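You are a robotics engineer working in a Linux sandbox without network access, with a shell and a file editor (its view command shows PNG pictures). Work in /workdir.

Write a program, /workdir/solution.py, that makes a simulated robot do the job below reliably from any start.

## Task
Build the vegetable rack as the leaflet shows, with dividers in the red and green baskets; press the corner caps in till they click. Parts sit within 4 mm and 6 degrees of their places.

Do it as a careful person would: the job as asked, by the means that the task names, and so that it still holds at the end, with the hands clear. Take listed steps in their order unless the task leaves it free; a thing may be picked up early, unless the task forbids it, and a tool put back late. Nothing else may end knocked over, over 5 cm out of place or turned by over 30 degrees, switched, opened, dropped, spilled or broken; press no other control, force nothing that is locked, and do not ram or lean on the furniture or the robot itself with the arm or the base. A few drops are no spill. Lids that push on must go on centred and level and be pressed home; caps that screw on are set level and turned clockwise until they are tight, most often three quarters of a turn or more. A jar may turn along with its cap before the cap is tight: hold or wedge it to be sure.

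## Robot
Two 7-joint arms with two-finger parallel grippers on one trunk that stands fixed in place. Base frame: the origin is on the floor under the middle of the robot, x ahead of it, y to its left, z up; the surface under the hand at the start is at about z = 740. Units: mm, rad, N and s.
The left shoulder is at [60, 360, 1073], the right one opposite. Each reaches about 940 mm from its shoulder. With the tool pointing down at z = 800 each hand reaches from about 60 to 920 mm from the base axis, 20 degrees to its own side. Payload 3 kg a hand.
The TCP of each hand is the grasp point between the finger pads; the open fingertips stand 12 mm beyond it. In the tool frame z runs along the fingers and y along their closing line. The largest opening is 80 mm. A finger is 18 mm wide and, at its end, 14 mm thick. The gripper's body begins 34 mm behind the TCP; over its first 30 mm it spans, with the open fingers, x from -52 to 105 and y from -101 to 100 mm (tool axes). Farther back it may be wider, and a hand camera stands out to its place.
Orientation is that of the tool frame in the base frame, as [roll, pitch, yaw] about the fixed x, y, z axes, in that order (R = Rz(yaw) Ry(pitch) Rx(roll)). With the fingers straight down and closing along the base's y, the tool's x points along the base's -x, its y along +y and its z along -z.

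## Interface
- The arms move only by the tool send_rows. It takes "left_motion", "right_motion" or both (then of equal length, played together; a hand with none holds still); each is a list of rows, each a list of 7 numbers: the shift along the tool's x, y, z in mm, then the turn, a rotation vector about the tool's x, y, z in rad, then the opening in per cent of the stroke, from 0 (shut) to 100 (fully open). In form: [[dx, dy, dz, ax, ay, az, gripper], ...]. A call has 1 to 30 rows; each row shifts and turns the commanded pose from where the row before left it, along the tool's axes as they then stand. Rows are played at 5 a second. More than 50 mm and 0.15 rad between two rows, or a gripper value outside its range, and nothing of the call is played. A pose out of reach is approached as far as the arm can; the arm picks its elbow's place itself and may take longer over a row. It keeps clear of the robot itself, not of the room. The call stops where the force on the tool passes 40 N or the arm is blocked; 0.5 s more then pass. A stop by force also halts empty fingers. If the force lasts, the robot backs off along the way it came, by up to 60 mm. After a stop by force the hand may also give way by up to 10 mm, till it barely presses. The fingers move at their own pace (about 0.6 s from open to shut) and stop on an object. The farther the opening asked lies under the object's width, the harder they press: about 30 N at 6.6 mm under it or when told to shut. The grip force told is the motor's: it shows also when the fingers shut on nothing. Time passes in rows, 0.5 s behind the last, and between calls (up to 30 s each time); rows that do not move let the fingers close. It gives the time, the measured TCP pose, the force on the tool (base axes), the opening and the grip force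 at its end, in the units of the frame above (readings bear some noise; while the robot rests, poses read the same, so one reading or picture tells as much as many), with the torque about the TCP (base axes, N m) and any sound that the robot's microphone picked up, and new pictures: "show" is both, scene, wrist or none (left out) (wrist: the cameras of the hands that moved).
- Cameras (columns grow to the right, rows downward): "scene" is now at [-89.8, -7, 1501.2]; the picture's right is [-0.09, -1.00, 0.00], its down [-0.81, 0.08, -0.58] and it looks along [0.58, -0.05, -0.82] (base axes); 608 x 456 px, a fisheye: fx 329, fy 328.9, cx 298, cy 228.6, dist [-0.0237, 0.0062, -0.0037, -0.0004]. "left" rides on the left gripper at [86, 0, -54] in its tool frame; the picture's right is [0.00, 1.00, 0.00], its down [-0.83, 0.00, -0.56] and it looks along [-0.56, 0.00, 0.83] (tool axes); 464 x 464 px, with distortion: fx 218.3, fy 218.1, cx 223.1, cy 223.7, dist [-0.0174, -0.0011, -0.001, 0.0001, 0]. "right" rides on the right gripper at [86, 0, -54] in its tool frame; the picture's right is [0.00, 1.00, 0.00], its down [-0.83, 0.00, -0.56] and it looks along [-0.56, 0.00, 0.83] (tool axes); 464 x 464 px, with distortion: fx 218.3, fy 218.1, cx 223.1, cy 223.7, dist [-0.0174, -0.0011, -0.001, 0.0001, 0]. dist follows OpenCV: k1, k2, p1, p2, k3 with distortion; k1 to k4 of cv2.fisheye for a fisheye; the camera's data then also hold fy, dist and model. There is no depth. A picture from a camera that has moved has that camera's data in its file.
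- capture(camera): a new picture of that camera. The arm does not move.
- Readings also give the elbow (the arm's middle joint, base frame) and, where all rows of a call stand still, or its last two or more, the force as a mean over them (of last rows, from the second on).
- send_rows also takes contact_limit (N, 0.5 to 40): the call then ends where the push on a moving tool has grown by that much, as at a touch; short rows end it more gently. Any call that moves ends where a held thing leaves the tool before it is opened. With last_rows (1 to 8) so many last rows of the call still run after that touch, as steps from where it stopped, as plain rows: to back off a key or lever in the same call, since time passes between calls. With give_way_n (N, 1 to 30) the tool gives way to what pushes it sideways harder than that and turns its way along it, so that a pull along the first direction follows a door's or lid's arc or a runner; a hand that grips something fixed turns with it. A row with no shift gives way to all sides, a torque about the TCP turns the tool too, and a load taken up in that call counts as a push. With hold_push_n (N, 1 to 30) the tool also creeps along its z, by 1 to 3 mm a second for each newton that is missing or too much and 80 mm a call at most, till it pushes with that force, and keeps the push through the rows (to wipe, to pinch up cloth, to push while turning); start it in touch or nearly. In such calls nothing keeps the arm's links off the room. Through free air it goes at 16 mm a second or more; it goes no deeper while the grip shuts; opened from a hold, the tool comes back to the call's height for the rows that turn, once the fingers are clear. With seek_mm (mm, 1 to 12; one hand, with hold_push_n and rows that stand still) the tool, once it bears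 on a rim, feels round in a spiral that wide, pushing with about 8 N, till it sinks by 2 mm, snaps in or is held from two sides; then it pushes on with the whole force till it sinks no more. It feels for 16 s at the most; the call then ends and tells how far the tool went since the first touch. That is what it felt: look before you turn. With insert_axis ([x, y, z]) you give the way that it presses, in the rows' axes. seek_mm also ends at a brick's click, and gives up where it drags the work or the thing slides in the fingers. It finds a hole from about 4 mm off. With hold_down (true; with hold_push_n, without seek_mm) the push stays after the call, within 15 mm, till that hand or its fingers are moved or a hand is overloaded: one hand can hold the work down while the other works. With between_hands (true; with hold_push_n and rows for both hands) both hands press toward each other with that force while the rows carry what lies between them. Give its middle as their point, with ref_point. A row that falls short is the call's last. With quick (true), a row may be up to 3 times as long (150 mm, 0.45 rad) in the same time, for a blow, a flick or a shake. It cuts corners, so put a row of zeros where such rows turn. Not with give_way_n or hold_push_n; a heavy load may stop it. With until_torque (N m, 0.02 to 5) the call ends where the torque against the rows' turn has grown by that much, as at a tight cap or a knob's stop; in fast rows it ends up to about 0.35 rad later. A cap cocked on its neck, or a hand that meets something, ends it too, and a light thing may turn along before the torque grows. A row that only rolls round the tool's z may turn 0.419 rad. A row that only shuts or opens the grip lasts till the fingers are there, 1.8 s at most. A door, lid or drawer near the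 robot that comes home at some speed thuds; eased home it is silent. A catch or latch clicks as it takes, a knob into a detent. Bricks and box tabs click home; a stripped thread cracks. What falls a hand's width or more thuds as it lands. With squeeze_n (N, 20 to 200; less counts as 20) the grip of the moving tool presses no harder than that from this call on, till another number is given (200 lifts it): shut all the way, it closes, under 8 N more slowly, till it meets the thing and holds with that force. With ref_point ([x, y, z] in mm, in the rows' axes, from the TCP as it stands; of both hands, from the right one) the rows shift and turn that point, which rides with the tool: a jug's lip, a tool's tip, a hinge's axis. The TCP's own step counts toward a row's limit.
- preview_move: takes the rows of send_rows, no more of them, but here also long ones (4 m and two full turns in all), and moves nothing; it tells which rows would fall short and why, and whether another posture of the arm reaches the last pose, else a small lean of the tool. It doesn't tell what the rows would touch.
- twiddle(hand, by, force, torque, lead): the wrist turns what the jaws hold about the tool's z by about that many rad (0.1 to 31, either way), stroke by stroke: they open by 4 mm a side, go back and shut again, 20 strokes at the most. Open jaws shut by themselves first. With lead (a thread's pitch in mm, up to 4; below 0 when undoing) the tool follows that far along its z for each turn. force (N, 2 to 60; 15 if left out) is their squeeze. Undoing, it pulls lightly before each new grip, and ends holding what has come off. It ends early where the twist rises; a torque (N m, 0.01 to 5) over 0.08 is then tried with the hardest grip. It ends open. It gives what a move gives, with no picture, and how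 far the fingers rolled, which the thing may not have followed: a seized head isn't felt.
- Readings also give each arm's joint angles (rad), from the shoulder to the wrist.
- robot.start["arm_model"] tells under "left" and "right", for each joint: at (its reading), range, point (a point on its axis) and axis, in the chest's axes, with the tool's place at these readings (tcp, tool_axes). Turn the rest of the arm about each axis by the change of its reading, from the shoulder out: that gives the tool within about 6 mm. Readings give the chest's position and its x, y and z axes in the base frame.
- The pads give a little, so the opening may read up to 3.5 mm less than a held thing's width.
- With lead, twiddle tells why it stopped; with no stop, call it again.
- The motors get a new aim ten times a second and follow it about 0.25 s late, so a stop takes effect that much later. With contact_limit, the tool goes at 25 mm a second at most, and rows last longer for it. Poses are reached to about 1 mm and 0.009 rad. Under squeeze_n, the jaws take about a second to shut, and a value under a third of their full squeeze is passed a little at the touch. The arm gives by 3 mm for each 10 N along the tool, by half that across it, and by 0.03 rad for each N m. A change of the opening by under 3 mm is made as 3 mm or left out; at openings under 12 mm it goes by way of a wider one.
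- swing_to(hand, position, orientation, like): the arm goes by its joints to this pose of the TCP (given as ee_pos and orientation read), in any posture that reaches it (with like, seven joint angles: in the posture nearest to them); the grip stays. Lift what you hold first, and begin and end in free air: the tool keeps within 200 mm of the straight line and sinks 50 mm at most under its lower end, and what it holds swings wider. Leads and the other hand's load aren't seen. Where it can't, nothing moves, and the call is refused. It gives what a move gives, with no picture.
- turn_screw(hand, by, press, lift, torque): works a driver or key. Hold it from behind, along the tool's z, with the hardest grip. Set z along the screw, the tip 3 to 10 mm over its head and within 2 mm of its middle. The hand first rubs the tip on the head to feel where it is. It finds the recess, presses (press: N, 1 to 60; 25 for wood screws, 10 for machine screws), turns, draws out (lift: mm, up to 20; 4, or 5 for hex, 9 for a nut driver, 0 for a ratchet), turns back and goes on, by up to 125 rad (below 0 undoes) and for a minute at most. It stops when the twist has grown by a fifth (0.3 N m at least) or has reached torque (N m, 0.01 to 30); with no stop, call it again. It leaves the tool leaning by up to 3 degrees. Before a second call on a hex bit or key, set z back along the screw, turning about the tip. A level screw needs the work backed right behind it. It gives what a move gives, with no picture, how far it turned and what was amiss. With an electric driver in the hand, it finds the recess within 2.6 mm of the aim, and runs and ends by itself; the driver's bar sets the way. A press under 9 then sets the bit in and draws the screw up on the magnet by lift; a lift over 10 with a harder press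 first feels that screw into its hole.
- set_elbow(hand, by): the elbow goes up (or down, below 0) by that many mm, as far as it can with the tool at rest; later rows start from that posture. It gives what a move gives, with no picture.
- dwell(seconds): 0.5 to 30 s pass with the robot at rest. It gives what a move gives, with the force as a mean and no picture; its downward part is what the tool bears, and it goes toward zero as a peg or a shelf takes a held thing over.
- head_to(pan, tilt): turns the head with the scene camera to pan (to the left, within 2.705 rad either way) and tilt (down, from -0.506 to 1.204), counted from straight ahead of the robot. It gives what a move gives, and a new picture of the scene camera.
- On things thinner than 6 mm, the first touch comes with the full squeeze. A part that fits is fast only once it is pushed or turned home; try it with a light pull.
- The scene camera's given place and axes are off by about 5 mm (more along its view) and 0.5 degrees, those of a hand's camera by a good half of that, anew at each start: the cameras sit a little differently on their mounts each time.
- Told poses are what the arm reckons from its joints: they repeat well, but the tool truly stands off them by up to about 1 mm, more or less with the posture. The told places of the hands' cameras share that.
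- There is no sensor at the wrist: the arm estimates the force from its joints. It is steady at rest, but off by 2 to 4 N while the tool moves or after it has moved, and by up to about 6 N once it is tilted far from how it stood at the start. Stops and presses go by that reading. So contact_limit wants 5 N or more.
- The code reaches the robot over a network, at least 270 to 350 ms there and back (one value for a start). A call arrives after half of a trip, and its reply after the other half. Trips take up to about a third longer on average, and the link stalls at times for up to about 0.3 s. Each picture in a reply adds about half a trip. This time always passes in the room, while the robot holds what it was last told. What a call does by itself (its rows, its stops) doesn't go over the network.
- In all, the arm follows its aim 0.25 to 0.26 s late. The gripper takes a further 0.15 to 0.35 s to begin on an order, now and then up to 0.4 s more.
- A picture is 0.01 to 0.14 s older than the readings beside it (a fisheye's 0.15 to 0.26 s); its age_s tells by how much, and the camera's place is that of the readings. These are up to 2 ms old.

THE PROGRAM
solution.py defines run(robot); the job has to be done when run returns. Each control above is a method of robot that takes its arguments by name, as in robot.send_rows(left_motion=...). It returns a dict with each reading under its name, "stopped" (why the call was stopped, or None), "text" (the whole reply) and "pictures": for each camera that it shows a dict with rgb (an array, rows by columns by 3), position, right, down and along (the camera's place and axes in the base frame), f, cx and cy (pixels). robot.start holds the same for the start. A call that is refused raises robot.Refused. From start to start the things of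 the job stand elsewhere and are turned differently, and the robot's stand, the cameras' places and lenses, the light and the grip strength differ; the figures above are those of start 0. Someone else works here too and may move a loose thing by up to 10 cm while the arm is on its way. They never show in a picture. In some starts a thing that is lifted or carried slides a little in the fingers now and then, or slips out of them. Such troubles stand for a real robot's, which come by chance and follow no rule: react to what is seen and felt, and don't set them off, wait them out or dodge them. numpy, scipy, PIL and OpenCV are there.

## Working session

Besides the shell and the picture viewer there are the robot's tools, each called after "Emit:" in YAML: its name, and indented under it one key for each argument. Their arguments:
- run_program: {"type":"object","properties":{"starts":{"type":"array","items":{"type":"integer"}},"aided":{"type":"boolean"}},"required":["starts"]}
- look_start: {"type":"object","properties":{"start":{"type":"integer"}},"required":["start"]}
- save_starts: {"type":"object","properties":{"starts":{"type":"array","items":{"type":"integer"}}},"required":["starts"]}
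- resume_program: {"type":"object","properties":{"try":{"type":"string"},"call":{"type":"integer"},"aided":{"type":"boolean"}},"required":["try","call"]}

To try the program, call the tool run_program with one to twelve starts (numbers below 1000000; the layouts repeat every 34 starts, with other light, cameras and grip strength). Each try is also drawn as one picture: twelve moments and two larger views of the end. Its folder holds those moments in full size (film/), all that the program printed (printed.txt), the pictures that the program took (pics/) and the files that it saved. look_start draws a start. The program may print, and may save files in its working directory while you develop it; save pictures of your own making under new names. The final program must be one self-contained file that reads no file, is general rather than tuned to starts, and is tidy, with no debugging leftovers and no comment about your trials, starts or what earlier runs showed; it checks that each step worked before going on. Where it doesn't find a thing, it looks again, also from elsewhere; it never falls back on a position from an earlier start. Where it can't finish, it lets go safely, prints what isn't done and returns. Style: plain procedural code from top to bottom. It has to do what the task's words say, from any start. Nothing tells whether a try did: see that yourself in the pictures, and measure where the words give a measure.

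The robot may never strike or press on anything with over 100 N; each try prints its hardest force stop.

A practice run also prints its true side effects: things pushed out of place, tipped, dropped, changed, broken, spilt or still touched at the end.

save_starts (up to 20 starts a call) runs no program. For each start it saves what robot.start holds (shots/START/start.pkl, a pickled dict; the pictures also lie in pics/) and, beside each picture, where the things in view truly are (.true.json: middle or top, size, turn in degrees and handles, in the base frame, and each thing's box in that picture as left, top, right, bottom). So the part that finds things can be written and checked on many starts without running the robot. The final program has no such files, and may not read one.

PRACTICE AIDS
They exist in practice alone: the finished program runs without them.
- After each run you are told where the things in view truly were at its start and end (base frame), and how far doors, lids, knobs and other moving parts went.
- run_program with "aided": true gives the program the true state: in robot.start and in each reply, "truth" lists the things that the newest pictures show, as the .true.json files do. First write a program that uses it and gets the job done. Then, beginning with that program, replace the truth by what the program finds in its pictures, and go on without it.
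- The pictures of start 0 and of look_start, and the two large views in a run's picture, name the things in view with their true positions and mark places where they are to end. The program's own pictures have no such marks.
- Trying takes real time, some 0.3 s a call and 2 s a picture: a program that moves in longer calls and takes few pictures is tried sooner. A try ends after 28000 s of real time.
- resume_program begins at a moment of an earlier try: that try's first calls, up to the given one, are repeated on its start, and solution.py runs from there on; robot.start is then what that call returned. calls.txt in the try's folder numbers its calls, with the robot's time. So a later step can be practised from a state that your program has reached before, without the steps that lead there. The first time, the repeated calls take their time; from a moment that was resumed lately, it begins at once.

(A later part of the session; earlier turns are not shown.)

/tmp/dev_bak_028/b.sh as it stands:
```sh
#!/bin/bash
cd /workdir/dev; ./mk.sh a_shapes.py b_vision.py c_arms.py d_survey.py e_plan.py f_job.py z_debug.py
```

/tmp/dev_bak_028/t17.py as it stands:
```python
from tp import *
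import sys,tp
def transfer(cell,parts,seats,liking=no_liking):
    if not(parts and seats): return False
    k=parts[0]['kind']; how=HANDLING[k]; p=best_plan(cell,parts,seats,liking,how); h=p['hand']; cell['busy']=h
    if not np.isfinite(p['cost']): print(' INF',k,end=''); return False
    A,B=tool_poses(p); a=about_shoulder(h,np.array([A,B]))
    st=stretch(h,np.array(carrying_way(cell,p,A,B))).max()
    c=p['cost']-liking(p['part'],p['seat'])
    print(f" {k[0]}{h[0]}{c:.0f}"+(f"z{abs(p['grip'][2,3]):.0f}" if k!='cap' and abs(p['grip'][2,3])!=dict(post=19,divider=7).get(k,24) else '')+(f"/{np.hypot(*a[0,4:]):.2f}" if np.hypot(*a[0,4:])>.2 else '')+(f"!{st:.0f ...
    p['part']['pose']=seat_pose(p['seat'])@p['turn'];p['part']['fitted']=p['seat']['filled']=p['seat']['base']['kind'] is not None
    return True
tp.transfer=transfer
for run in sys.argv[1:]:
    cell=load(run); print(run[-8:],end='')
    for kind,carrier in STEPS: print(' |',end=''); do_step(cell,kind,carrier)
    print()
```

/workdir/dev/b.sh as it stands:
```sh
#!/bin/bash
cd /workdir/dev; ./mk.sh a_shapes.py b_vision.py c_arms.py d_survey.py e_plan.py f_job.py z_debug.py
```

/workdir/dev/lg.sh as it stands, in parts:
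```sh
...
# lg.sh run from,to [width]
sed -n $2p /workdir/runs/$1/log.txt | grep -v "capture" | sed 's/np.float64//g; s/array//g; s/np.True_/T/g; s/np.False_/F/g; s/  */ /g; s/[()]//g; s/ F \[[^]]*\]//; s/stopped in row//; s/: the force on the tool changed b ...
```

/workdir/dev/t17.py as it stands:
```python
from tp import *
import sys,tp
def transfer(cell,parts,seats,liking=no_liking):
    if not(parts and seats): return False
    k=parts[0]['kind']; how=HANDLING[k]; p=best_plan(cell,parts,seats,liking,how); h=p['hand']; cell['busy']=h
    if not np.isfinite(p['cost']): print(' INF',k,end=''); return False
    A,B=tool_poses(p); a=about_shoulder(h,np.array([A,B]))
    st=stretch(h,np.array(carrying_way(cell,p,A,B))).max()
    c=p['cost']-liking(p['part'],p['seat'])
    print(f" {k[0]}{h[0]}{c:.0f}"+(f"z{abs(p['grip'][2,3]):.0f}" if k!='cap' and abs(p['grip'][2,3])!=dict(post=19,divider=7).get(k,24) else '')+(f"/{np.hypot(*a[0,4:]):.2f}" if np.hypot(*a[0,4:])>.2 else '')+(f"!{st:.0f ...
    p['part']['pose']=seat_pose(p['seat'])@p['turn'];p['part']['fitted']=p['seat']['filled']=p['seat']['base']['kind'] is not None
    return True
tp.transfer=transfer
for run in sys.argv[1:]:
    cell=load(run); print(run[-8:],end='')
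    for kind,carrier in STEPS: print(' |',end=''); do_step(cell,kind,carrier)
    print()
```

View /workdir/v/a.png

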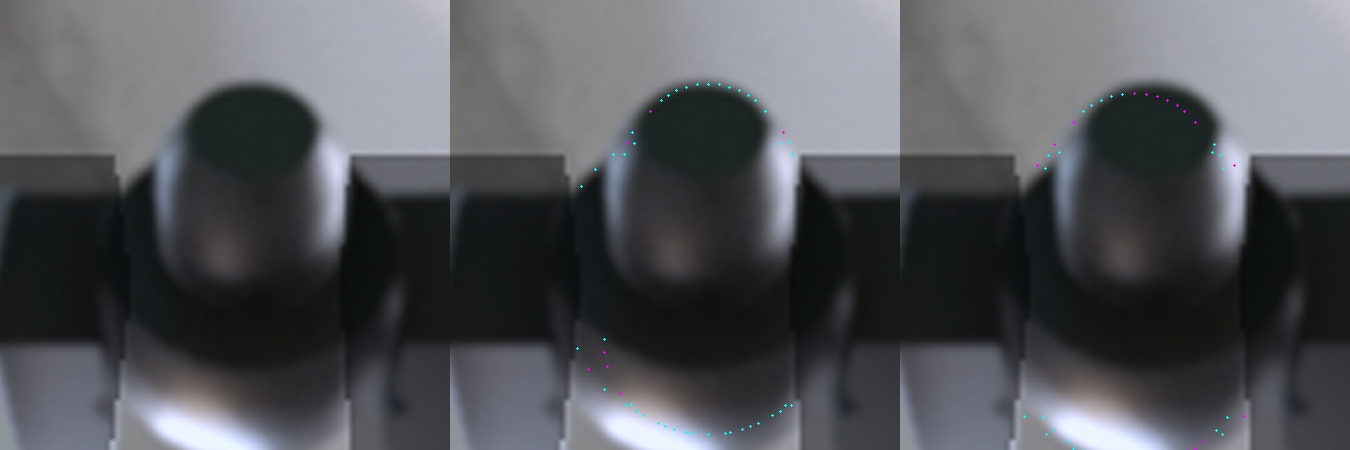

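```bash
cd /workdir/dev; python3 sm.py 041_start343 041_start344 041_start346 041_start348 041_start354 041_start357 | grep -v "NOTE search\|NOTE rack" | sed 's/np.float64//g; s/array//g' | cut -c1-150; grep -h "^HOME divider" ../runs/0[34]*/log.txt | awk '{print substr($3,1,3)}' | sort | uniq -c | tr '\n' ' '
```

```text
041_start343 cpu 187.624663681 real 1249.773181200027 {'CAL': 0.72, 'PRE': 0.78, 'HELD': 0.68, 'RACK': 0.76, 'HOME': 0.44}
   254: HOME post 0.58 [ 0.01 -0.05 0.72] [0. 0. 0.] | err [0.5 0.53 0.72] tilt 0/0
   283: HELD divider 0.94 [ 5.04 0.91 -5.87] [ 0. 0.07 -0. ] | err [-6.1 1.49 4.73] tilt 4/0
   291: DOWN divider False True 20.1
   298: HOME divider 0.46 [ 1.73 2.95 -5.95] [0. 0. 0.] | err [ -4.47 4.08 -28.96] tilt 0/24
   305: HOME divider 0.44 [-6.78 3.51 -3.73] [-0. -0. 0.] | err [-12.98 4.61 -26.74] tilt 0/24
   306: HITCH the divider doesn't sit in its place
   330: NOTE found divider 0.84 [ 826.76 54.72 1033.94] -0.92 | err [ 0.76 -0.28 -1.06] tilt 23/24
041_start344 cpu 181.14215421 real 1138.470225095749 {'CAL': 0.8, 'PRE': 0.78, 'HELD': 0.68, 'RACK': 0.81, 'HOME': 0.72}
041_start346 cpu 187.599782719 real 1216.584398269653 {'CAL': 0.87, 'PRE': 0.69, 'HELD': 0.79, 'RACK': 0.88, 'HOME': 0.74}
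   185: 129 l 12 t 348.7 [526.5, 31.3, 1033.3] [-3.141, ] heard: thud stopped in row 11 (left hand): the held thing left the tool; the commanded pose 
   186: HITCH the left arm stopped: stopped in row 11 (left hand): the held thing left the tool; the commanded pose is now the measured one
   206: NOTE found post 0.81 [496.3 37.88 799.88] 1.0 | err [ 0.3 -0.12 -0.12] tilt 0/0
041_start348 cpu 178.944699497 real 1185.019018173217 {'CAL': 0.91, 'PRE': 0.72, 'HELD': 0.59, 'RACK': 0.86, 'HOME': 0.75}
   72: NOTE found cap 0.84 [ 357.07 -203.36 750.94] 0.47 | err [-137.25 -453.3 -13.36] tilt 62/0
   255: HELD post 0.59 [0.2 0.04 0.3 ] [ 0. -0. 0.] | err [0.26 0.31 0.1 ] tilt 0/1
041_start354 cpu 179.269929571 real 1176.274616479873 {'CAL': 0.8, 'PRE': 0.74, 'HELD': 0.69, 'RACK': 0.83, 'HOME': 0.57}
   265: HOME post 0.57 [0.1 0.09 0.57] [-0. 0. -0.] | err [-1.21 1. 0.56] tilt 0/0
041_start357 cpu 180.275850161 real 1194.329084157943 {'CAL': 0.92, 'PRE': 0.78, 'HELD': 0.83, 'RACK': 0.86, 'HOME': 0.76}
      2 0.4       1 0.7       7 0.8     155 0.9       1 1.0 
```

```bash
cd /workdir/dev; ./b.sh; python3 t17.py ../runs/041_start343 ../runs/041_start355 ../runs/041_start349| cut -c1-200
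```

```text
built
start343 | dl7z8!703 dr9z9/0.23!706 | pr4 pl4 pl8/0.45 pr10/0.45 | yl5 | pl5 pr6 pl10z19/0.60 pr11/0.45!701 | gr12!712 | dl9z9/0.22 dr13z15/0.45 | cr3 cl4 cl8/0.45!704 cr11/0.45!713
start355 | dr4 dr5 | pr6 pr6 pl5 pl5 | yl3 | pr5 pr5 pr6 pr7 | gr4 | dr4 dr6 | INF cap INF cap cl4 INF cap INF cap cr4 INF cap INF cap cr5 INF cap INF cap INF cap INF cap INF cap
Traceback (most recent call last):
  File "/workdir/dev/t17.py", line 16, in <module>
    for kind,carrier in STEPS: print(' |',end=''); do_step(cell,kind,carrier)
                                                   ~~~~~~~^^^^^^^^^^^^^^^^^^^
  File "<string>", line 457, in do_step
  File "<string>", line 207, in persist
  File "<string>", line 446, in fit_one
  File "<string>", line 163, in find_again
  File "<string>", line 207, in persist
  File "<string>", line 130, in find_rack
  File "<string>", line 77, in views_round
  File "<string>", line 259, in look_from
  File "<string>", line 247, in make_room
  File "<string>", line 230, in park
  File "<string>", line 173, in tool_pose
KeyError: 'reading'
```

Emit:
run_program:
  starts: [347,349,355,358,359,360,362,363,364,365,366,367]
  aided: true

```text
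start 347: the program ran to its end; ended at 818 s after 332 calls; force stops 0; side effects: none; picture: runs/042_start347/film.png
truly, at the start (base frame, mm): yellow rack basket middle [679.0, 283.0, 777.0], turned -116.0 degrees; green rack basket middle [727.0, -350.0, 777.0], turned 96.0 degrees; rack post middle [535.0, 120.0, 800.0], turned -90.0 degrees; rack post middle [535.0, 185.0, 800.0], turned -90.0 degrees; rack post middle [465.0, 120.0, 800.0], turned -90.0 degrees; rack post middle [465.0, 185.0, 800.0], turned -90.0 degrees; rack post middle [535.0, -180.0, 800.0], turned -90.0 degrees; rack post middle [535.0, -245.0, 800.0], turned -90.0 degrees; rack post middle [465.0, -180.0, 800.0], turned -90.0 degrees; rack post middle [465.0, -245.0, 800.0], turned -90.0 degrees; basket divider middle [500.0, 45.0, 780.0], turned -90.0 degrees; basket divider middle [500.0, -5.0, 780.0], turned -90.0 degrees; basket divider middle [500.0, -55.0, 780.0], turned -90.0 degrees; basket divider middle [500.0, -105.0, 780.0], turned -90.0 degrees; corner cap middle [512.0, 355.0, 765.0], turned -176.0 degrees; corner cap middle [435.0, 315.0, 765.0], turned 164.0 degrees
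truly, at the end (base frame, mm): yellow rack basket middle [671.0, -29.0, 895.0], turned -90.0 degrees; green rack basket middle [671.0, -29.0, 1005.0], turned 90.0 degrees; rack post middle [613.0, 74.0, 840.0], turned -90.0 degrees; rack post middle [729.0, 74.0, 840.0], turned -120.0 degrees; rack post middle [613.0, 74.0, 950.0], turned -76.0 degrees; rack post middle [729.0, 74.0, 950.0], turned -90.0 degrees; rack post middle [613.0, -132.0, 840.0], turned -90.0 degrees; rack post middle [613.0, -133.0, 950.0], turned -90.0 degrees; basket divider middle [671.0, 7.0, 1012.0], turned -90.0 degrees; basket divider middle [671.0, -66.0, 1012.0], turned -90.0 degrees; corner cap middle [613.0, 74.0, 1032.0], turned 54.0 degrees; corner cap middle [729.0, 74.0, 1032.0], turned 149.0 degrees; corner cap middle [729.0, -132.0, 1032.0], turned -12.0 degrees; corner cap middle [613.0, -132.0, 1032.0], turned 90.0 degrees
Trying again, as the right arm stopped: stopped in row 15 (right hand): the held thing left the tool; the commanded pose is now the measured one.
Trying again, as the left arm stopped: stopped in row 11 (left hand): the held thing left the tool; the commanded pose is now the measured one.
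The rack is built; 4 clicks were heard.

start 349: the program ran to its end; ended at 797 s after 309 calls; force stops 0; side effects: none; picture: runs/042_start349/film.png
truly, at the start (base frame, mm): yellow rack basket middle [518.0, 315.0, 777.0], turned -105.0 degrees; green rack basket middle [568.0, -280.0, 777.0], turned 28.0 degrees; rack post middle [385.0, 120.0, 800.0], turned -90.0 degrees; rack post middle [385.0, 185.0, 800.0], turned -90.0 degrees; rack post middle [315.0, 120.0, 800.0], turned -90.0 degrees; rack post middle [315.0, 185.0, 800.0], turned -90.0 degrees; rack post middle [385.0, -180.0, 800.0], turned -90.0 degrees; rack post middle [385.0, -245.0, 800.0], turned -90.0 degrees; rack post middle [315.0, -180.0, 800.0], turned -90.0 degrees; rack post middle [315.0, -245.0, 800.0], turned -90.0 degrees; basket divider middle [350.0, 45.0, 780.0], turned -90.0 degrees; basket divider middle [350.0, -5.0, 780.0], turned -90.0 degrees; basket divider middle [350.0, -55.0, 780.0], turned -90.0 degrees; basket divider middle [350.0, -105.0, 780.0], turned -90.0 degrees; corner cap middle [261.0, 152.0, 753.0], turned 129.0 degrees; corner cap middle [292.0, 288.0, 765.0], turned 37.0 degrees
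truly, at the end (base frame, mm): yellow rack basket middle [519.0, -28.0, 895.0], turned -89.0 degrees; green rack basket middle [519.0, -28.0, 1005.0], turned 91.0 degrees; rack post middle [459.0, 75.0, 840.0], turned -90.0 degrees; rack post middle [575.0, 76.0, 840.0], turned -89.0 degrees; rack post middle [460.0, 74.0, 950.0], turned -89.0 degrees; rack post middle [576.0, 76.0, 950.0], turned -103.0 degrees; rack post middle [462.0, -131.0, 840.0], turned -74.0 degrees; rack post middle [462.0, -132.0, 950.0], turned -75.0 degrees; basket divider middle [519.0, 8.0, 1012.0], turned -89.0 degrees; basket divider middle [519.0, -64.0, 792.0], turned -89.0 degrees; basket divider middle [519.0, -65.0, 1012.0], turned -89.0 degrees; corner cap middle [460.0, 74.0, 1032.0], turned 69.0 degrees; corner cap middle [576.0, 75.0, 1032.0], turned 24.0 degrees; corner cap middle [462.0, -132.0, 1032.0], turned 86.0 degrees; corner cap middle [578.0, -131.0, 1032.0], turned 68.0 degrees; chai holder middle [380.0, 790.0, 749.0], turned -90.0 degrees
The rack is built; 4 clicks were heard.

start 355: the program ran to its end; ended at 1182 s after 386 calls; force stops 0; side effects: none; picture: runs/042_start355/film.png
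truly, at the start (base frame, mm): yellow rack basket middle [670.0, 245.0, 777.0], turned -90.0 degrees; green rack basket middle [718.0, -282.0, 777.0], turned -164.0 degrees; rack post middle [535.0, 120.0, 800.0], turned -90.0 degrees; rack post middle [535.0, 185.0, 800.0], turned -90.0 degrees; rack post middle [465.0, 120.0, 800.0], turned -90.0 degrees; rack post middle [465.0, 185.0, 800.0], turned -90.0 degrees; rack post middle [535.0, -180.0, 800.0], turned -90.0 degrees; rack post middle [535.0, -245.0, 800.0], turned -90.0 degrees; rack post middle [465.0, -180.0, 800.0], turned -90.0 degrees; rack post middle [465.0, -245.0, 800.0], turned -90.0 degrees; basket divider middle [500.0, 45.0, 780.0], turned -90.0 degrees; basket divider middle [500.0, -5.0, 780.0], turned -90.0 degrees; basket divider middle [500.0, -55.0, 780.0], turned -90.0 degrees; basket divider middle [500.0, -105.0, 780.0], turned -90.0 degrees; corner cap middle [422.0, 155.0, 765.0], turned 116.0 degrees; corner cap middle [770.0, 121.0, 753.0], turned 68.0 degrees
truly, at the end (base frame, mm): yellow rack basket middle [671.0, -30.0, 895.0], turned -90.0 degrees; green rack basket middle [672.0, -31.0, 1005.0], turned -90.0 degrees; rack post middle [612.0, -133.0, 840.0], turned -121.0 degrees; rack post middle [728.0, -133.0, 840.0], turned -121.0 degrees; rack post middle [613.0, 73.0, 840.0], turned -75.0 degrees; rack post middle [613.0, -133.0, 950.0], turned -90.0 degrees; rack post middle [614.0, 73.0, 950.0], turned -76.0 degrees; rack post middle [730.0, 73.0, 950.0], turned -105.0 degrees; basket divider middle [673.0, 5.0, 1012.0], turned -90.0 degrees; basket divider middle [671.0, 6.0, 792.0], turned -90.0 degrees; basket divider middle [671.0, -67.0, 1012.0],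 turned -90.0 degrees; corner cap middle [613.0, -133.0, 1032.0], turned 147.0 degrees; corner cap middle [770.0, 121.0, 753.0], turned 68.0 degrees; corner cap middle [729.0, -134.0, 1032.0], turned 146.0 degrees; corner cap middle [614.0, 73.0, 1032.0], turned 19.0 degrees
Trying again, as the cap needs a new grip.
Trying again, as the cap needs a new grip.
Trying again, as the cap needs a new grip.
Stopped, as no grip gets a cap to its place. Not done: caps on the green basket.

start 358: the program ran to its end; ended at 723 s after 294 calls; force stops 0; side effects: none; picture: runs/042_start358/film.png
truly, at the start (base frame, mm): yellow rack basket middle [566.0, 322.0, 777.0], turned -93.0 degrees; green rack basket middle [563.0, -372.0, 777.0], turned -135.0 degrees; rack post middle [385.0, 120.0, 800.0], turned -90.0 degrees; rack post middle [385.0, 185.0, 800.0], turned -90.0 degrees; rack post middle [315.0, 120.0, 800.0], turned -90.0 degrees; rack post middle [315.0, 185.0, 800.0], turned -90.0 degrees; rack post middle [385.0, -180.0, 800.0], turned -90.0 degrees; rack post middle [385.0, -245.0, 800.0], turned -90.0 degrees; rack post middle [315.0, -180.0, 800.0], turned -90.0 degrees; rack post middle [315.0, -245.0, 800.0], turned -90.0 degrees; basket divider middle [350.0, 45.0, 780.0], turned -90.0 degrees; basket divider middle [350.0, -5.0, 780.0], turned -90.0 degrees; basket divider middle [350.0, -55.0, 780.0], turned -90.0 degrees; basket divider middle [350.0, -105.0, 780.0], turned -90.0 degrees; corner cap middle [566.0, 152.0, 765.0], turned 118.0 degrees; corner cap middle [316.0, 295.0, 765.0], turned -96.0 degrees
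truly, at the end (base frame, mm): yellow rack basket middle [521.0, -31.0, 895.0], turned -90.0 degrees; green rack basket middle [522.0, -31.0, 1005.0], turned -90.0 degrees; rack post middle [463.0, -134.0, 840.0], turned -120.0 degrees; rack post middle [462.0, 72.0, 840.0], turned -105.0 degrees; rack post middle [463.0, 72.0, 950.0], turned -90.0 degrees; rack post middle [579.0, 72.0, 950.0], turned -120.0 degrees; rack post middle [578.0, 72.0, 840.0], turned -75.0 degrees; rack post middle [464.0, -134.0, 950.0], turned -75.0 degrees; basket divider middle [523.0, -67.0, 1012.0], turned -90.0 degrees; basket divider middle [522.0, 5.0, 1012.0], turned -89.0 degrees; corner cap middle [463.0, 72.0, 1032.0], turned 44.0 degrees; corner cap middle [579.0, 72.0, 1032.0], turned -79.0 degrees; corner cap middle [581.0, -134.0, 1032.0], turned 144.0 degrees; corner cap middle [465.0, -134.0, 1032.0], turned -4.0 degrees; chai holder middle [380.0, 790.0, 749.0], turned -90.0 degrees; enamel tumbler middle [545.0, 685.0, 778.0], turned -90.0 degrees
The rack is built; 4 clicks were heard.

start 359: the program ran to its end; ended at 829 s after 325 calls; force stops 0; side effects: none; picture: runs/042_start359/film.png
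truly, at the start (base frame, mm): yellow rack basket middle [570.0, 245.0, 777.0], turned -90.0 degrees; green rack basket middle [562.0, -284.0, 777.0], turned 83.0 degrees; rack post middle [435.0, 120.0, 800.0], turned -90.0 degrees; rack post middle [435.0, 185.0, 800.0], turned -90.0 degrees; rack post middle [365.0, 120.0, 800.0], turned -90.0 degrees; rack post middle [365.0, 185.0, 800.0], turned -90.0 degrees; rack post middle [435.0, -180.0, 800.0], turned -90.0 degrees; rack post middle [435.0, -245.0, 800.0], turned -90.0 degrees; rack post middle [365.0, -180.0, 800.0], turned -90.0 degrees; rack post middle [365.0, -245.0, 800.0], turned -90.0 degrees; basket divider middle [400.0, 45.0, 780.0], turned -90.0 degrees; basket divider middle [400.0, -5.0, 780.0], turned -90.0 degrees; basket divider middle [400.0, -55.0, 780.0], turned -90.0 degrees; basket divider middle [400.0, -105.0, 780.0], turned -90.0 degrees; corner cap middle [353.0, 282.0, 765.0], turned 141.0 degrees; corner cap middle [465.0, 322.0, 765.0], turned 122.0 degrees
truly, at the end (base frame, mm): yellow rack basket middle [571.0, -31.0, 895.0], turned -90.0 degrees; green rack basket middle [571.0, -31.0, 1005.0], turned 90.0 degrees; rack post middle [513.0, 72.0, 840.0], turned -90.0 degrees; rack post middle [628.0, 72.0, 840.0], turned -90.0 degrees; rack post middle [629.0, 73.0, 950.0], turned -109.0 degrees; rack post middle [513.0, 72.0, 950.0], turned -91.0 degrees; rack post middle [512.0, -134.0, 840.0], turned -90.0 degrees; rack post middle [513.0, -134.0, 950.0], turned -105.0 degrees; basket divider middle [572.0, -67.0, 1012.0], turned -90.0 degrees; basket divider middle [571.0, -67.0, 792.0], turned -90.0 degrees; basket divider middle [572.0, 5.0, 1012.0], turned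 -90.0 degrees; corner cap middle [629.0, 72.0, 1032.0], turned 141.0 degrees; corner cap middle [513.0, 72.0, 1032.0], turned 31.0 degrees; corner cap middle [514.0, -134.0, 1032.0], turned -109.0 degrees; corner cap middle [630.0, -134.0, 1032.0], turned -168.0 degrees; chai holder middle [430.0, 790.0, 749.0], turned -90.0 degrees
Trying again, as the left arm stopped: stopped in row 9 (left hand): the held thing left the tool; the commanded pose is now the measured one.
Trying again, as the left arm stopped: stopped in row 4 (left hand): the held thing left the tool; the commanded pose is now the measured one.
The rack is built; 4 clicks were heard.

start 360: the program ran to its end; ended at 810 s after 311 calls; force stops 0; side effects: none; picture: runs/042_start360/film.png
truly, at the start (base frame, mm): yellow rack basket middle [554.0, 350.0, 777.0], turned 98.0 degrees; green rack basket middle [611.0, -319.0, 777.0], turned 48.0 degrees; rack post middle [435.0, 170.0, 800.0], turned -90.0 degrees; rack post middle [435.0, 235.0, 800.0], turned -90.0 degrees; rack post middle [365.0, 170.0, 800.0], turned -90.0 degrees; rack post middle [365.0, 235.0, 800.0], turned -90.0 degrees; rack post middle [435.0, -130.0, 800.0], turned -90.0 degrees; rack post middle [435.0, -195.0, 800.0], turned -90.0 degrees; rack post middle [365.0, -130.0, 800.0], turned -90.0 degrees; rack post middle [365.0, -195.0, 800.0], turned -90.0 degrees; basket divider middle [400.0, 95.0, 780.0], turned -90.0 degrees; basket divider middle [400.0, 45.0, 780.0], turned -90.0 degrees; basket divider middle [400.0, -5.0, 780.0], turned -90.0 degrees; basket divider middle [400.0, -55.0, 780.0], turned -90.0 degrees; corner cap middle [334.0, 285.0, 765.0], turned 159.0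 degrees; corner cap middle [305.0, 338.0, 751.0], turned -54.0 degrees
truly, at the end (base frame, mm): yellow rack basket middle [570.0, 18.0, 895.0], turned 90.0 degrees; green rack basket middle [570.0, 18.0, 1005.0], turned 90.0 degrees; rack post middle [512.0, 121.0, 840.0], turned -90.0 degrees; rack post middle [512.0, 121.0, 950.0], turned -89.0 degrees; rack post middle [628.0, 122.0, 950.0], turned -75.0 degrees; rack post middle [628.0, 122.0, 840.0], turned -60.0 degrees; rack post middle [512.0, -85.0, 840.0], turned -75.0 degrees; rack post middle [513.0, -85.0, 950.0], turned -89.0 degrees; basket divider middle [569.0, 54.0, 1012.0], turned -90.0 degrees; basket divider middle [569.0, -18.0, 1012.0], turned -90.0 degrees; corner cap middle [628.0, 121.0, 1032.0], turned 114.0 degrees; corner cap middle [512.0, 121.0, 1032.0], turned 147.0 degrees; corner cap middle [513.0, -85.0, 1032.0], turned 79.0 degrees; corner cap middle [629.0, -85.0, 1032.0], turned -44.0 degrees
The rack is built; 4 clicks were heard.

start 362: the program ran to its end; ended at 915 s after 348 calls; force stops 0; side effects: vrack cap2 on the floor; picture: runs/042_start362/film.png
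truly, at the start (base frame, mm): yellow rack basket middle [508.0, 291.0, 777.0], turned -6.0 degrees; green rack basket middle [544.0, -428.0, 777.0], turned 67.0 degrees; rack post middle [385.0, 70.0, 800.0], turned -90.0 degrees; rack post middle [385.0, 135.0, 800.0], turned -90.0 degrees; rack post middle [315.0, 70.0, 800.0], turned -90.0 degrees; rack post middle [315.0, 135.0, 800.0], turned -90.0 degrees; rack post middle [385.0, -230.0, 800.0], turned -90.0 degrees; rack post middle [385.0, -295.0, 800.0], turned -90.0 degrees; rack post middle [315.0, -230.0, 800.0], turned -90.0 degrees; rack post middle [315.0, -295.0, 800.0], turned -90.0 degrees; basket divider middle [350.0, -5.0, 780.0], turned -90.0 degrees; basket divider middle [350.0, -55.0, 780.0], turned -90.0 degrees; basket divider middle [350.0, -105.0, 780.0], turned -90.0 degrees; basket divider middle [350.0, -155.0, 780.0], turned -90.0 degrees; corner cap middle [353.0, 175.0, 765.0], turned -4.0 degrees; corner cap middle [255.0, -112.0, 753.0], turned 158.0 degrees
truly, at the end (base frame, mm): yellow rack basket middle [520.0, -79.0, 895.0], turned -90.0 degrees; green rack basket middle [520.0, -79.0, 1005.0], turned 90.0 degrees; rack post middle [462.0, 25.0, 840.0], turned -105.0 degrees; rack post middle [462.0, 25.0, 950.0], turned -75.0 degrees; rack post middle [578.0, 25.0, 950.0], turned -87.0 degrees; rack post middle [461.0, -181.0, 840.0], turned -90.0 degrees; rack post middle [461.0, -181.0, 950.0], turned -76.0 degrees; basket divider middle [520.0, -115.0, 1012.0], turned -90.0 degrees; basket divider middle [519.0, -114.0, 792.0], turned -90.0 degrees; basket divider middle [519.0, -43.0, 1012.0], turned -90.0 degrees; corner cap middle [462.0, 25.0, 1032.0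], turned -35.0 degrees; corner cap middle [462.0, -181.0, 1032.0], turned 112.0 degrees; corner cap middle [273.0, -447.0, 765.0], turned 155.0 degrees; chai holder middle [380.0, 740.0, 749.0], turned -90.0 degrees; enamel tumbler middle [545.0, 635.0, 778.0], turned -90.0 degrees; enamel tumbler middle [545.0, 730.0, 778.0], turned -90.0 degrees
Trying again, as the right arm stopped: stopped in row 4 (right hand): the held thing left the tool; the commanded pose is now the measured one.
Stopped, as a cap can't be found. Not done: caps on the green basket.

start 363: the program ran to its end; ended at 756 s after 292 calls; force stops 0; side effects: none; picture: runs/042_start363/film.png
truly, at the start (base frame, mm): yellow rack basket middle [570.0, 245.0, 777.0], turned -90.0 degrees; green rack basket middle [632.0, -257.0, 777.0], turned 174.0 degrees; rack post middle [435.0, 120.0, 800.0], turned -90.0 degrees; rack post middle [435.0, 185.0, 800.0], turned -90.0 degrees; rack post middle [365.0, 120.0, 800.0], turned -90.0 degrees; rack post middle [365.0, 185.0, 800.0], turned -90.0 degrees; rack post middle [435.0, -180.0, 800.0], turned -90.0 degrees; rack post middle [435.0, -245.0, 800.0], turned -90.0 degrees; rack post middle [365.0, -180.0, 800.0], turned -90.0 degrees; rack post middle [365.0, -245.0, 800.0], turned -90.0 degrees; basket divider middle [400.0, 45.0, 780.0], turned -90.0 degrees; basket divider middle [400.0, -5.0, 780.0], turned -90.0 degrees; basket divider middle [400.0, -55.0, 780.0], turned -90.0 degrees; basket divider middle [400.0, -105.0, 780.0], turned -90.0 degrees; corner cap middle [469.0, 310.0, 765.0], turned 44.0 degrees; corner cap middle [350.0, 296.0, 765.0], turned -147.0 degrees
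truly, at the end (base frame, mm): yellow rack basket middle [571.0, -30.0, 895.0], turned -90.0 degrees; green rack basket middle [572.0, -31.0, 1005.0], turned -90.0 degrees; rack post middle [513.0, 73.0, 840.0], turned -91.0 degrees; rack post middle [629.0, 73.0, 840.0], turned -90.0 degrees; rack post middle [630.0, 72.0, 950.0], turned -75.0 degrees; rack post middle [514.0, 72.0, 950.0], turned -90.0 degrees; rack post middle [513.0, -133.0, 840.0], turned -90.0 degrees; rack post middle [514.0, -134.0, 950.0], turned -105.0 degrees; basket divider middle [571.0, 6.0, 1012.0], turned -90.0 degrees; basket divider middle [572.0, 6.0, 792.0], turned -90.0 degrees; basket divider middle [572.0, -67.0, 1012.0], turned -90.0 degrees; corner cap middle [630.0, 72.0, 1032.0], turned 13.0 degrees; corner cap middle [514.0, 72.0, 1032.0], turned 123.0 degrees; corner cap middle [630.0, -134.0, 1032.0], turned 75.0 degrees; corner cap middle [514.0, -134.0, 1032.0], turned -110.0 degrees; chai holder middle [430.0, 790.0, 749.0], turned -90.0 degrees
The rack is built; 4 clicks were heard.

start 364: the program ran to its end; ended at 780 s after 300 calls; force stops 0; side effects: none; picture: runs/042_start364/film.png
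truly, at the start (base frame, mm): yellow rack basket middle [620.0, 345.0, 777.0], turned -90.0 degrees; green rack basket middle [688.0, -265.0, 777.0], turned 179.0 degrees; rack post middle [485.0, 220.0, 800.0], turned -90.0 degrees; rack post middle [485.0, 285.0, 800.0], turned -90.0 degrees; rack post middle [415.0, 220.0, 800.0], turned -90.0 degrees; rack post middle [415.0, 285.0, 800.0], turned -90.0 degrees; rack post middle [485.0, -80.0, 800.0], turned -90.0 degrees; rack post middle [485.0, -145.0, 800.0], turned -90.0 degrees; rack post middle [415.0, -80.0, 800.0], turned -90.0 degrees; rack post middle [415.0, -145.0, 800.0], turned -90.0 degrees; basket divider middle [450.0, 145.0, 780.0], turned -90.0 degrees; basket divider middle [450.0, 95.0, 780.0], turned -90.0 degrees; basket divider middle [450.0, 45.0, 780.0], turned -90.0 degrees; basket divider middle [450.0, -5.0, 780.0], turned -90.0 degrees; corner cap middle [452.0, 394.0, 765.0], turned -90.0 degrees; corner cap middle [390.0, 380.0, 765.0], turned 2.0 degrees
truly, at the end (base frame, mm): yellow rack basket middle [621.0, 70.0, 895.0], turned -90.0 degrees; green rack basket middle [621.0, 69.0, 1005.0], turned -90.0 degrees; rack post middle [562.0, 172.0, 840.0], turned -89.0 degrees; rack post middle [679.0, 173.0, 840.0], turned -29.0 degrees; rack post middle [563.0, 172.0, 950.0], turned -90.0 degrees; rack post middle [679.0, 172.0, 950.0], turned -104.0 degrees; rack post middle [563.0, -34.0, 840.0], turned -75.0 degrees; rack post middle [564.0, -34.0, 950.0], turned -75.0 degrees; basket divider middle [622.0, 105.0, 1012.0], turned -90.0 degrees; basket divider middle [620.0, 106.0, 792.0], turned -89.0 degrees; basket divider middle [621.0, 33.0, 792.0], turned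 -90.0 degrees; basket divider middle [622.0, 33.0, 1012.0], turned -90.0 degrees; corner cap middle [563.0, 172.0, 1032.0], turned -60.0 degrees; corner cap middle [679.0, 172.0, 1032.0], turned 2.0 degrees; corner cap middle [564.0, -34.0, 1032.0], turned 19.0 degrees; corner cap middle [680.0, -34.0, 1032.0], turned -104.0 degrees
Trying again, as the right arm stopped: stopped in row 9 (right hand): the held thing left the tool; the commanded pose is now the measured one.
The rack is built; 4 clicks were heard.

start 365: the program ran to its end; ended at 791 s after 308 calls; force stops 0; side effects: none; picture: runs/042_start365/film.png
truly, at the start (base frame, mm): yellow rack basket middle [570.0, 245.0, 777.0], turned -90.0 degrees; green rack basket middle [577.0, -336.0, 777.0], turned 101.0 degrees; rack post middle [435.0, 120.0, 800.0], turned -90.0 degrees; rack post middle [435.0, 185.0, 800.0], turned -90.0 degrees; rack post middle [365.0, 120.0, 800.0], turned -90.0 degrees; rack post middle [365.0, 185.0, 800.0], turned -90.0 degrees; rack post middle [435.0, -180.0, 800.0], turned -90.0 degrees; rack post middle [435.0, -245.0, 800.0], turned -90.0 degrees; rack post middle [365.0, -180.0, 800.0], turned -90.0 degrees; rack post middle [365.0, -245.0, 800.0], turned -90.0 degrees; basket divider middle [400.0, 45.0, 780.0], turned -90.0 degrees; basket divider middle [400.0, -5.0, 780.0], turned -90.0 degrees; basket divider middle [400.0, -55.0, 780.0], turned -90.0 degrees; basket divider middle [400.0, -105.0, 780.0], turned -90.0 degrees; corner cap middle [367.0, 348.0, 765.0], turned -170.0 degrees; corner cap middle [304.0, 207.0, 751.0], turned -92.0 degrees
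truly, at the end (base frame, mm): yellow rack basket middle [568.0, -28.0, 895.0], turned -89.0 degrees; green rack basket middle [569.0, -27.0, 1005.0], turned 91.0 degrees; rack post middle [509.0, 74.0, 840.0], turned -89.0 degrees; rack post middle [625.0, 76.0, 840.0], turned -89.0 degrees; rack post middle [625.0, 76.0, 950.0], turned -74.0 degrees; rack post middle [509.0, 74.0, 950.0], turned -89.0 degrees; rack post middle [512.0, -132.0, 840.0], turned -89.0 degrees; rack post middle [512.0, -131.0, 950.0], turned -104.0 degrees; basket divider middle [567.0, 9.0, 1012.0], turned -89.0 degrees; basket divider middle [568.0, 8.0, 792.0], turned -89.0 degrees; basket divider middle [569.0, -64.0, 1012.0], turned -89.0 degrees; corner cap middle [509.0, 75.0, 1032.0], turned 72.0 degrees; corner cap middle [625.0, 76.0, 1032.0], turned 44.0 degrees; corner cap middle [628.0, -130.0, 1032.0], turned -128.0 degrees; corner cap middle [512.0, -131.0, 1032.0], turned -103.0 degrees; chai holder middle [430.0, 790.0, 749.0], turned -90.0 degrees
The rack is built; 4 clicks were heard.

start 366: the program ran to its end; ended at 663 s after 274 calls; force stops 0; side effects: none; picture: runs/042_start366/film.png
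truly, at the start (base frame, mm): yellow rack basket middle [514.0, 208.0, 777.0], turned -100.0 degrees; green rack basket middle [556.0, -357.0, 777.0], turned 146.0 degrees; rack post middle [385.0, 70.0, 800.0], turned -90.0 degrees; rack post middle [385.0, 135.0, 800.0], turned -90.0 degrees; rack post middle [315.0, 70.0, 800.0], turned -90.0 degrees; rack post middle [315.0, 135.0, 800.0], turned -90.0 degrees; rack post middle [385.0, -230.0, 800.0], turned -90.0 degrees; rack post middle [385.0, -295.0, 800.0], turned -90.0 degrees; rack post middle [315.0, -230.0, 800.0], turned -90.0 degrees; rack post middle [315.0, -295.0, 800.0], turned -90.0 degrees; basket divider middle [350.0, -5.0, 780.0], turned -90.0 degrees; basket divider middle [350.0, -55.0, 780.0], turned -90.0 degrees; basket divider middle [350.0, -105.0, 780.0], turned -90.0 degrees; basket divider middle [350.0, -155.0, 780.0], turned -90.0 degrees; corner cap middle [250.0, 185.0, 753.0], turned 58.0 degrees; corner cap middle [281.0, 29.0, 765.0], turned -88.0 degrees
truly, at the end (base frame, mm): yellow rack basket middle [522.0, -80.0, 895.0], turned -90.0 degrees; green rack basket middle [522.0, -80.0, 1005.0], turned -90.0 degrees; rack post middle [463.0, 23.0, 840.0], turned -105.0 degrees; rack post middle [580.0, 23.0, 840.0], turned -90.0 degrees; rack post middle [464.0, 23.0, 950.0], turned -74.0 degrees; rack post middle [580.0, 24.0, 950.0], turned -90.0 degrees; rack post middle [464.0, -183.0, 840.0], turned -90.0 degrees; rack post middle [580.0, -182.0, 840.0], turned -75.0 degrees; rack post middle [464.0, -183.0, 950.0], turned -76.0 degrees; rack post middle [581.0, -182.0, 950.0], turned -59.0 degrees; basket divider middle [522.0, -44.0, 1012.0], turned -90.0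 degrees; basket divider middle [521.0, -44.0, 792.0], turned -90.0 degrees; basket divider middle [522.0, -116.0, 792.0], turned -90.0 degrees; basket divider middle [523.0, -115.0, 1012.0], turned -90.0 degrees; corner cap middle [580.0, 23.0, 1032.0], turned 73.0 degrees; corner cap middle [464.0, 23.0, 1032.0], turned -117.0 degrees
The rack is built; 4 clicks were heard.

start 367: the program ran to its end; ended at 735 s after 280 calls; force stops 0; side effects: none; picture: runs/042_start367/film.png
truly, at the start (base frame, mm): yellow rack basket middle [727.0, 338.0, 777.0], turned -107.0 degrees; green rack basket middle [739.0, -234.0, 777.0], turned -99.0 degrees; rack post middle [585.0, 170.0, 800.0], turned -90.0 degrees; rack post middle [585.0, 235.0, 800.0], turned -90.0 degrees; rack post middle [515.0, 170.0, 800.0], turned -90.0 degrees; rack post middle [515.0, 235.0, 800.0], turned -90.0 degrees; rack post middle [585.0, -130.0, 800.0], turned -90.0 degrees; rack post middle [585.0, -195.0, 800.0], turned -90.0 degrees; rack post middle [515.0, -130.0, 800.0], turned -90.0 degrees; rack post middle [515.0, -195.0, 800.0], turned -90.0 degrees; basket divider middle [550.0, 95.0, 780.0], turned -90.0 degrees; basket divider middle [550.0, 45.0, 780.0], turned -90.0 degrees; basket divider middle [550.0, -5.0, 780.0], turned -90.0 degrees; basket divider middle [550.0, -55.0, 780.0], turned -90.0 degrees; corner cap middle [538.0, 304.0, 765.0], turned -124.0 degrees; corner cap middle [530.0, 128.0, 765.0], turned -103.0 degrees
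truly, at the end (base frame, mm): yellow rack basket middle [720.0, 19.0, 895.0], turned -90.0 degrees; green rack basket middle [721.0, 18.0, 1005.0], turned -90.0 degrees; rack post middle [662.0, 122.0, 840.0], turned -90.0 degrees; rack post middle [778.0, 122.0, 840.0], turned -104.0 degrees; rack post middle [662.0, 121.0, 950.0], turned -90.0 degrees; rack post middle [778.0, 121.0, 950.0], turned -90.0 degrees; rack post middle [662.0, -84.0, 840.0], turned -90.0 degrees; rack post middle [663.0, -85.0, 950.0], turned -90.0 degrees; basket divider middle [721.0, 55.0, 1012.0], turned -90.0 degrees; basket divider middle [719.0, 55.0, 792.0], turned -90.0 degrees; basket divider middle [721.0, -17.0, 792.0], turned -90.0 degrees; basket divider middle [721.0, -17.0, 1012.0], turned -90.0 degrees; corner cap middle [663.0, 121.0, 1032.0], turned -64.0 degrees; corner cap middle [779.0, 121.0, 1032.0], turned -73.0 degrees; corner cap middle [779.0, -85.0, 1032.0], turned -152.0 degrees; corner cap middle [663.0, -85.0, 1032.0], turned 105.0 degrees
The rack is built; 4 clicks were heard.
```

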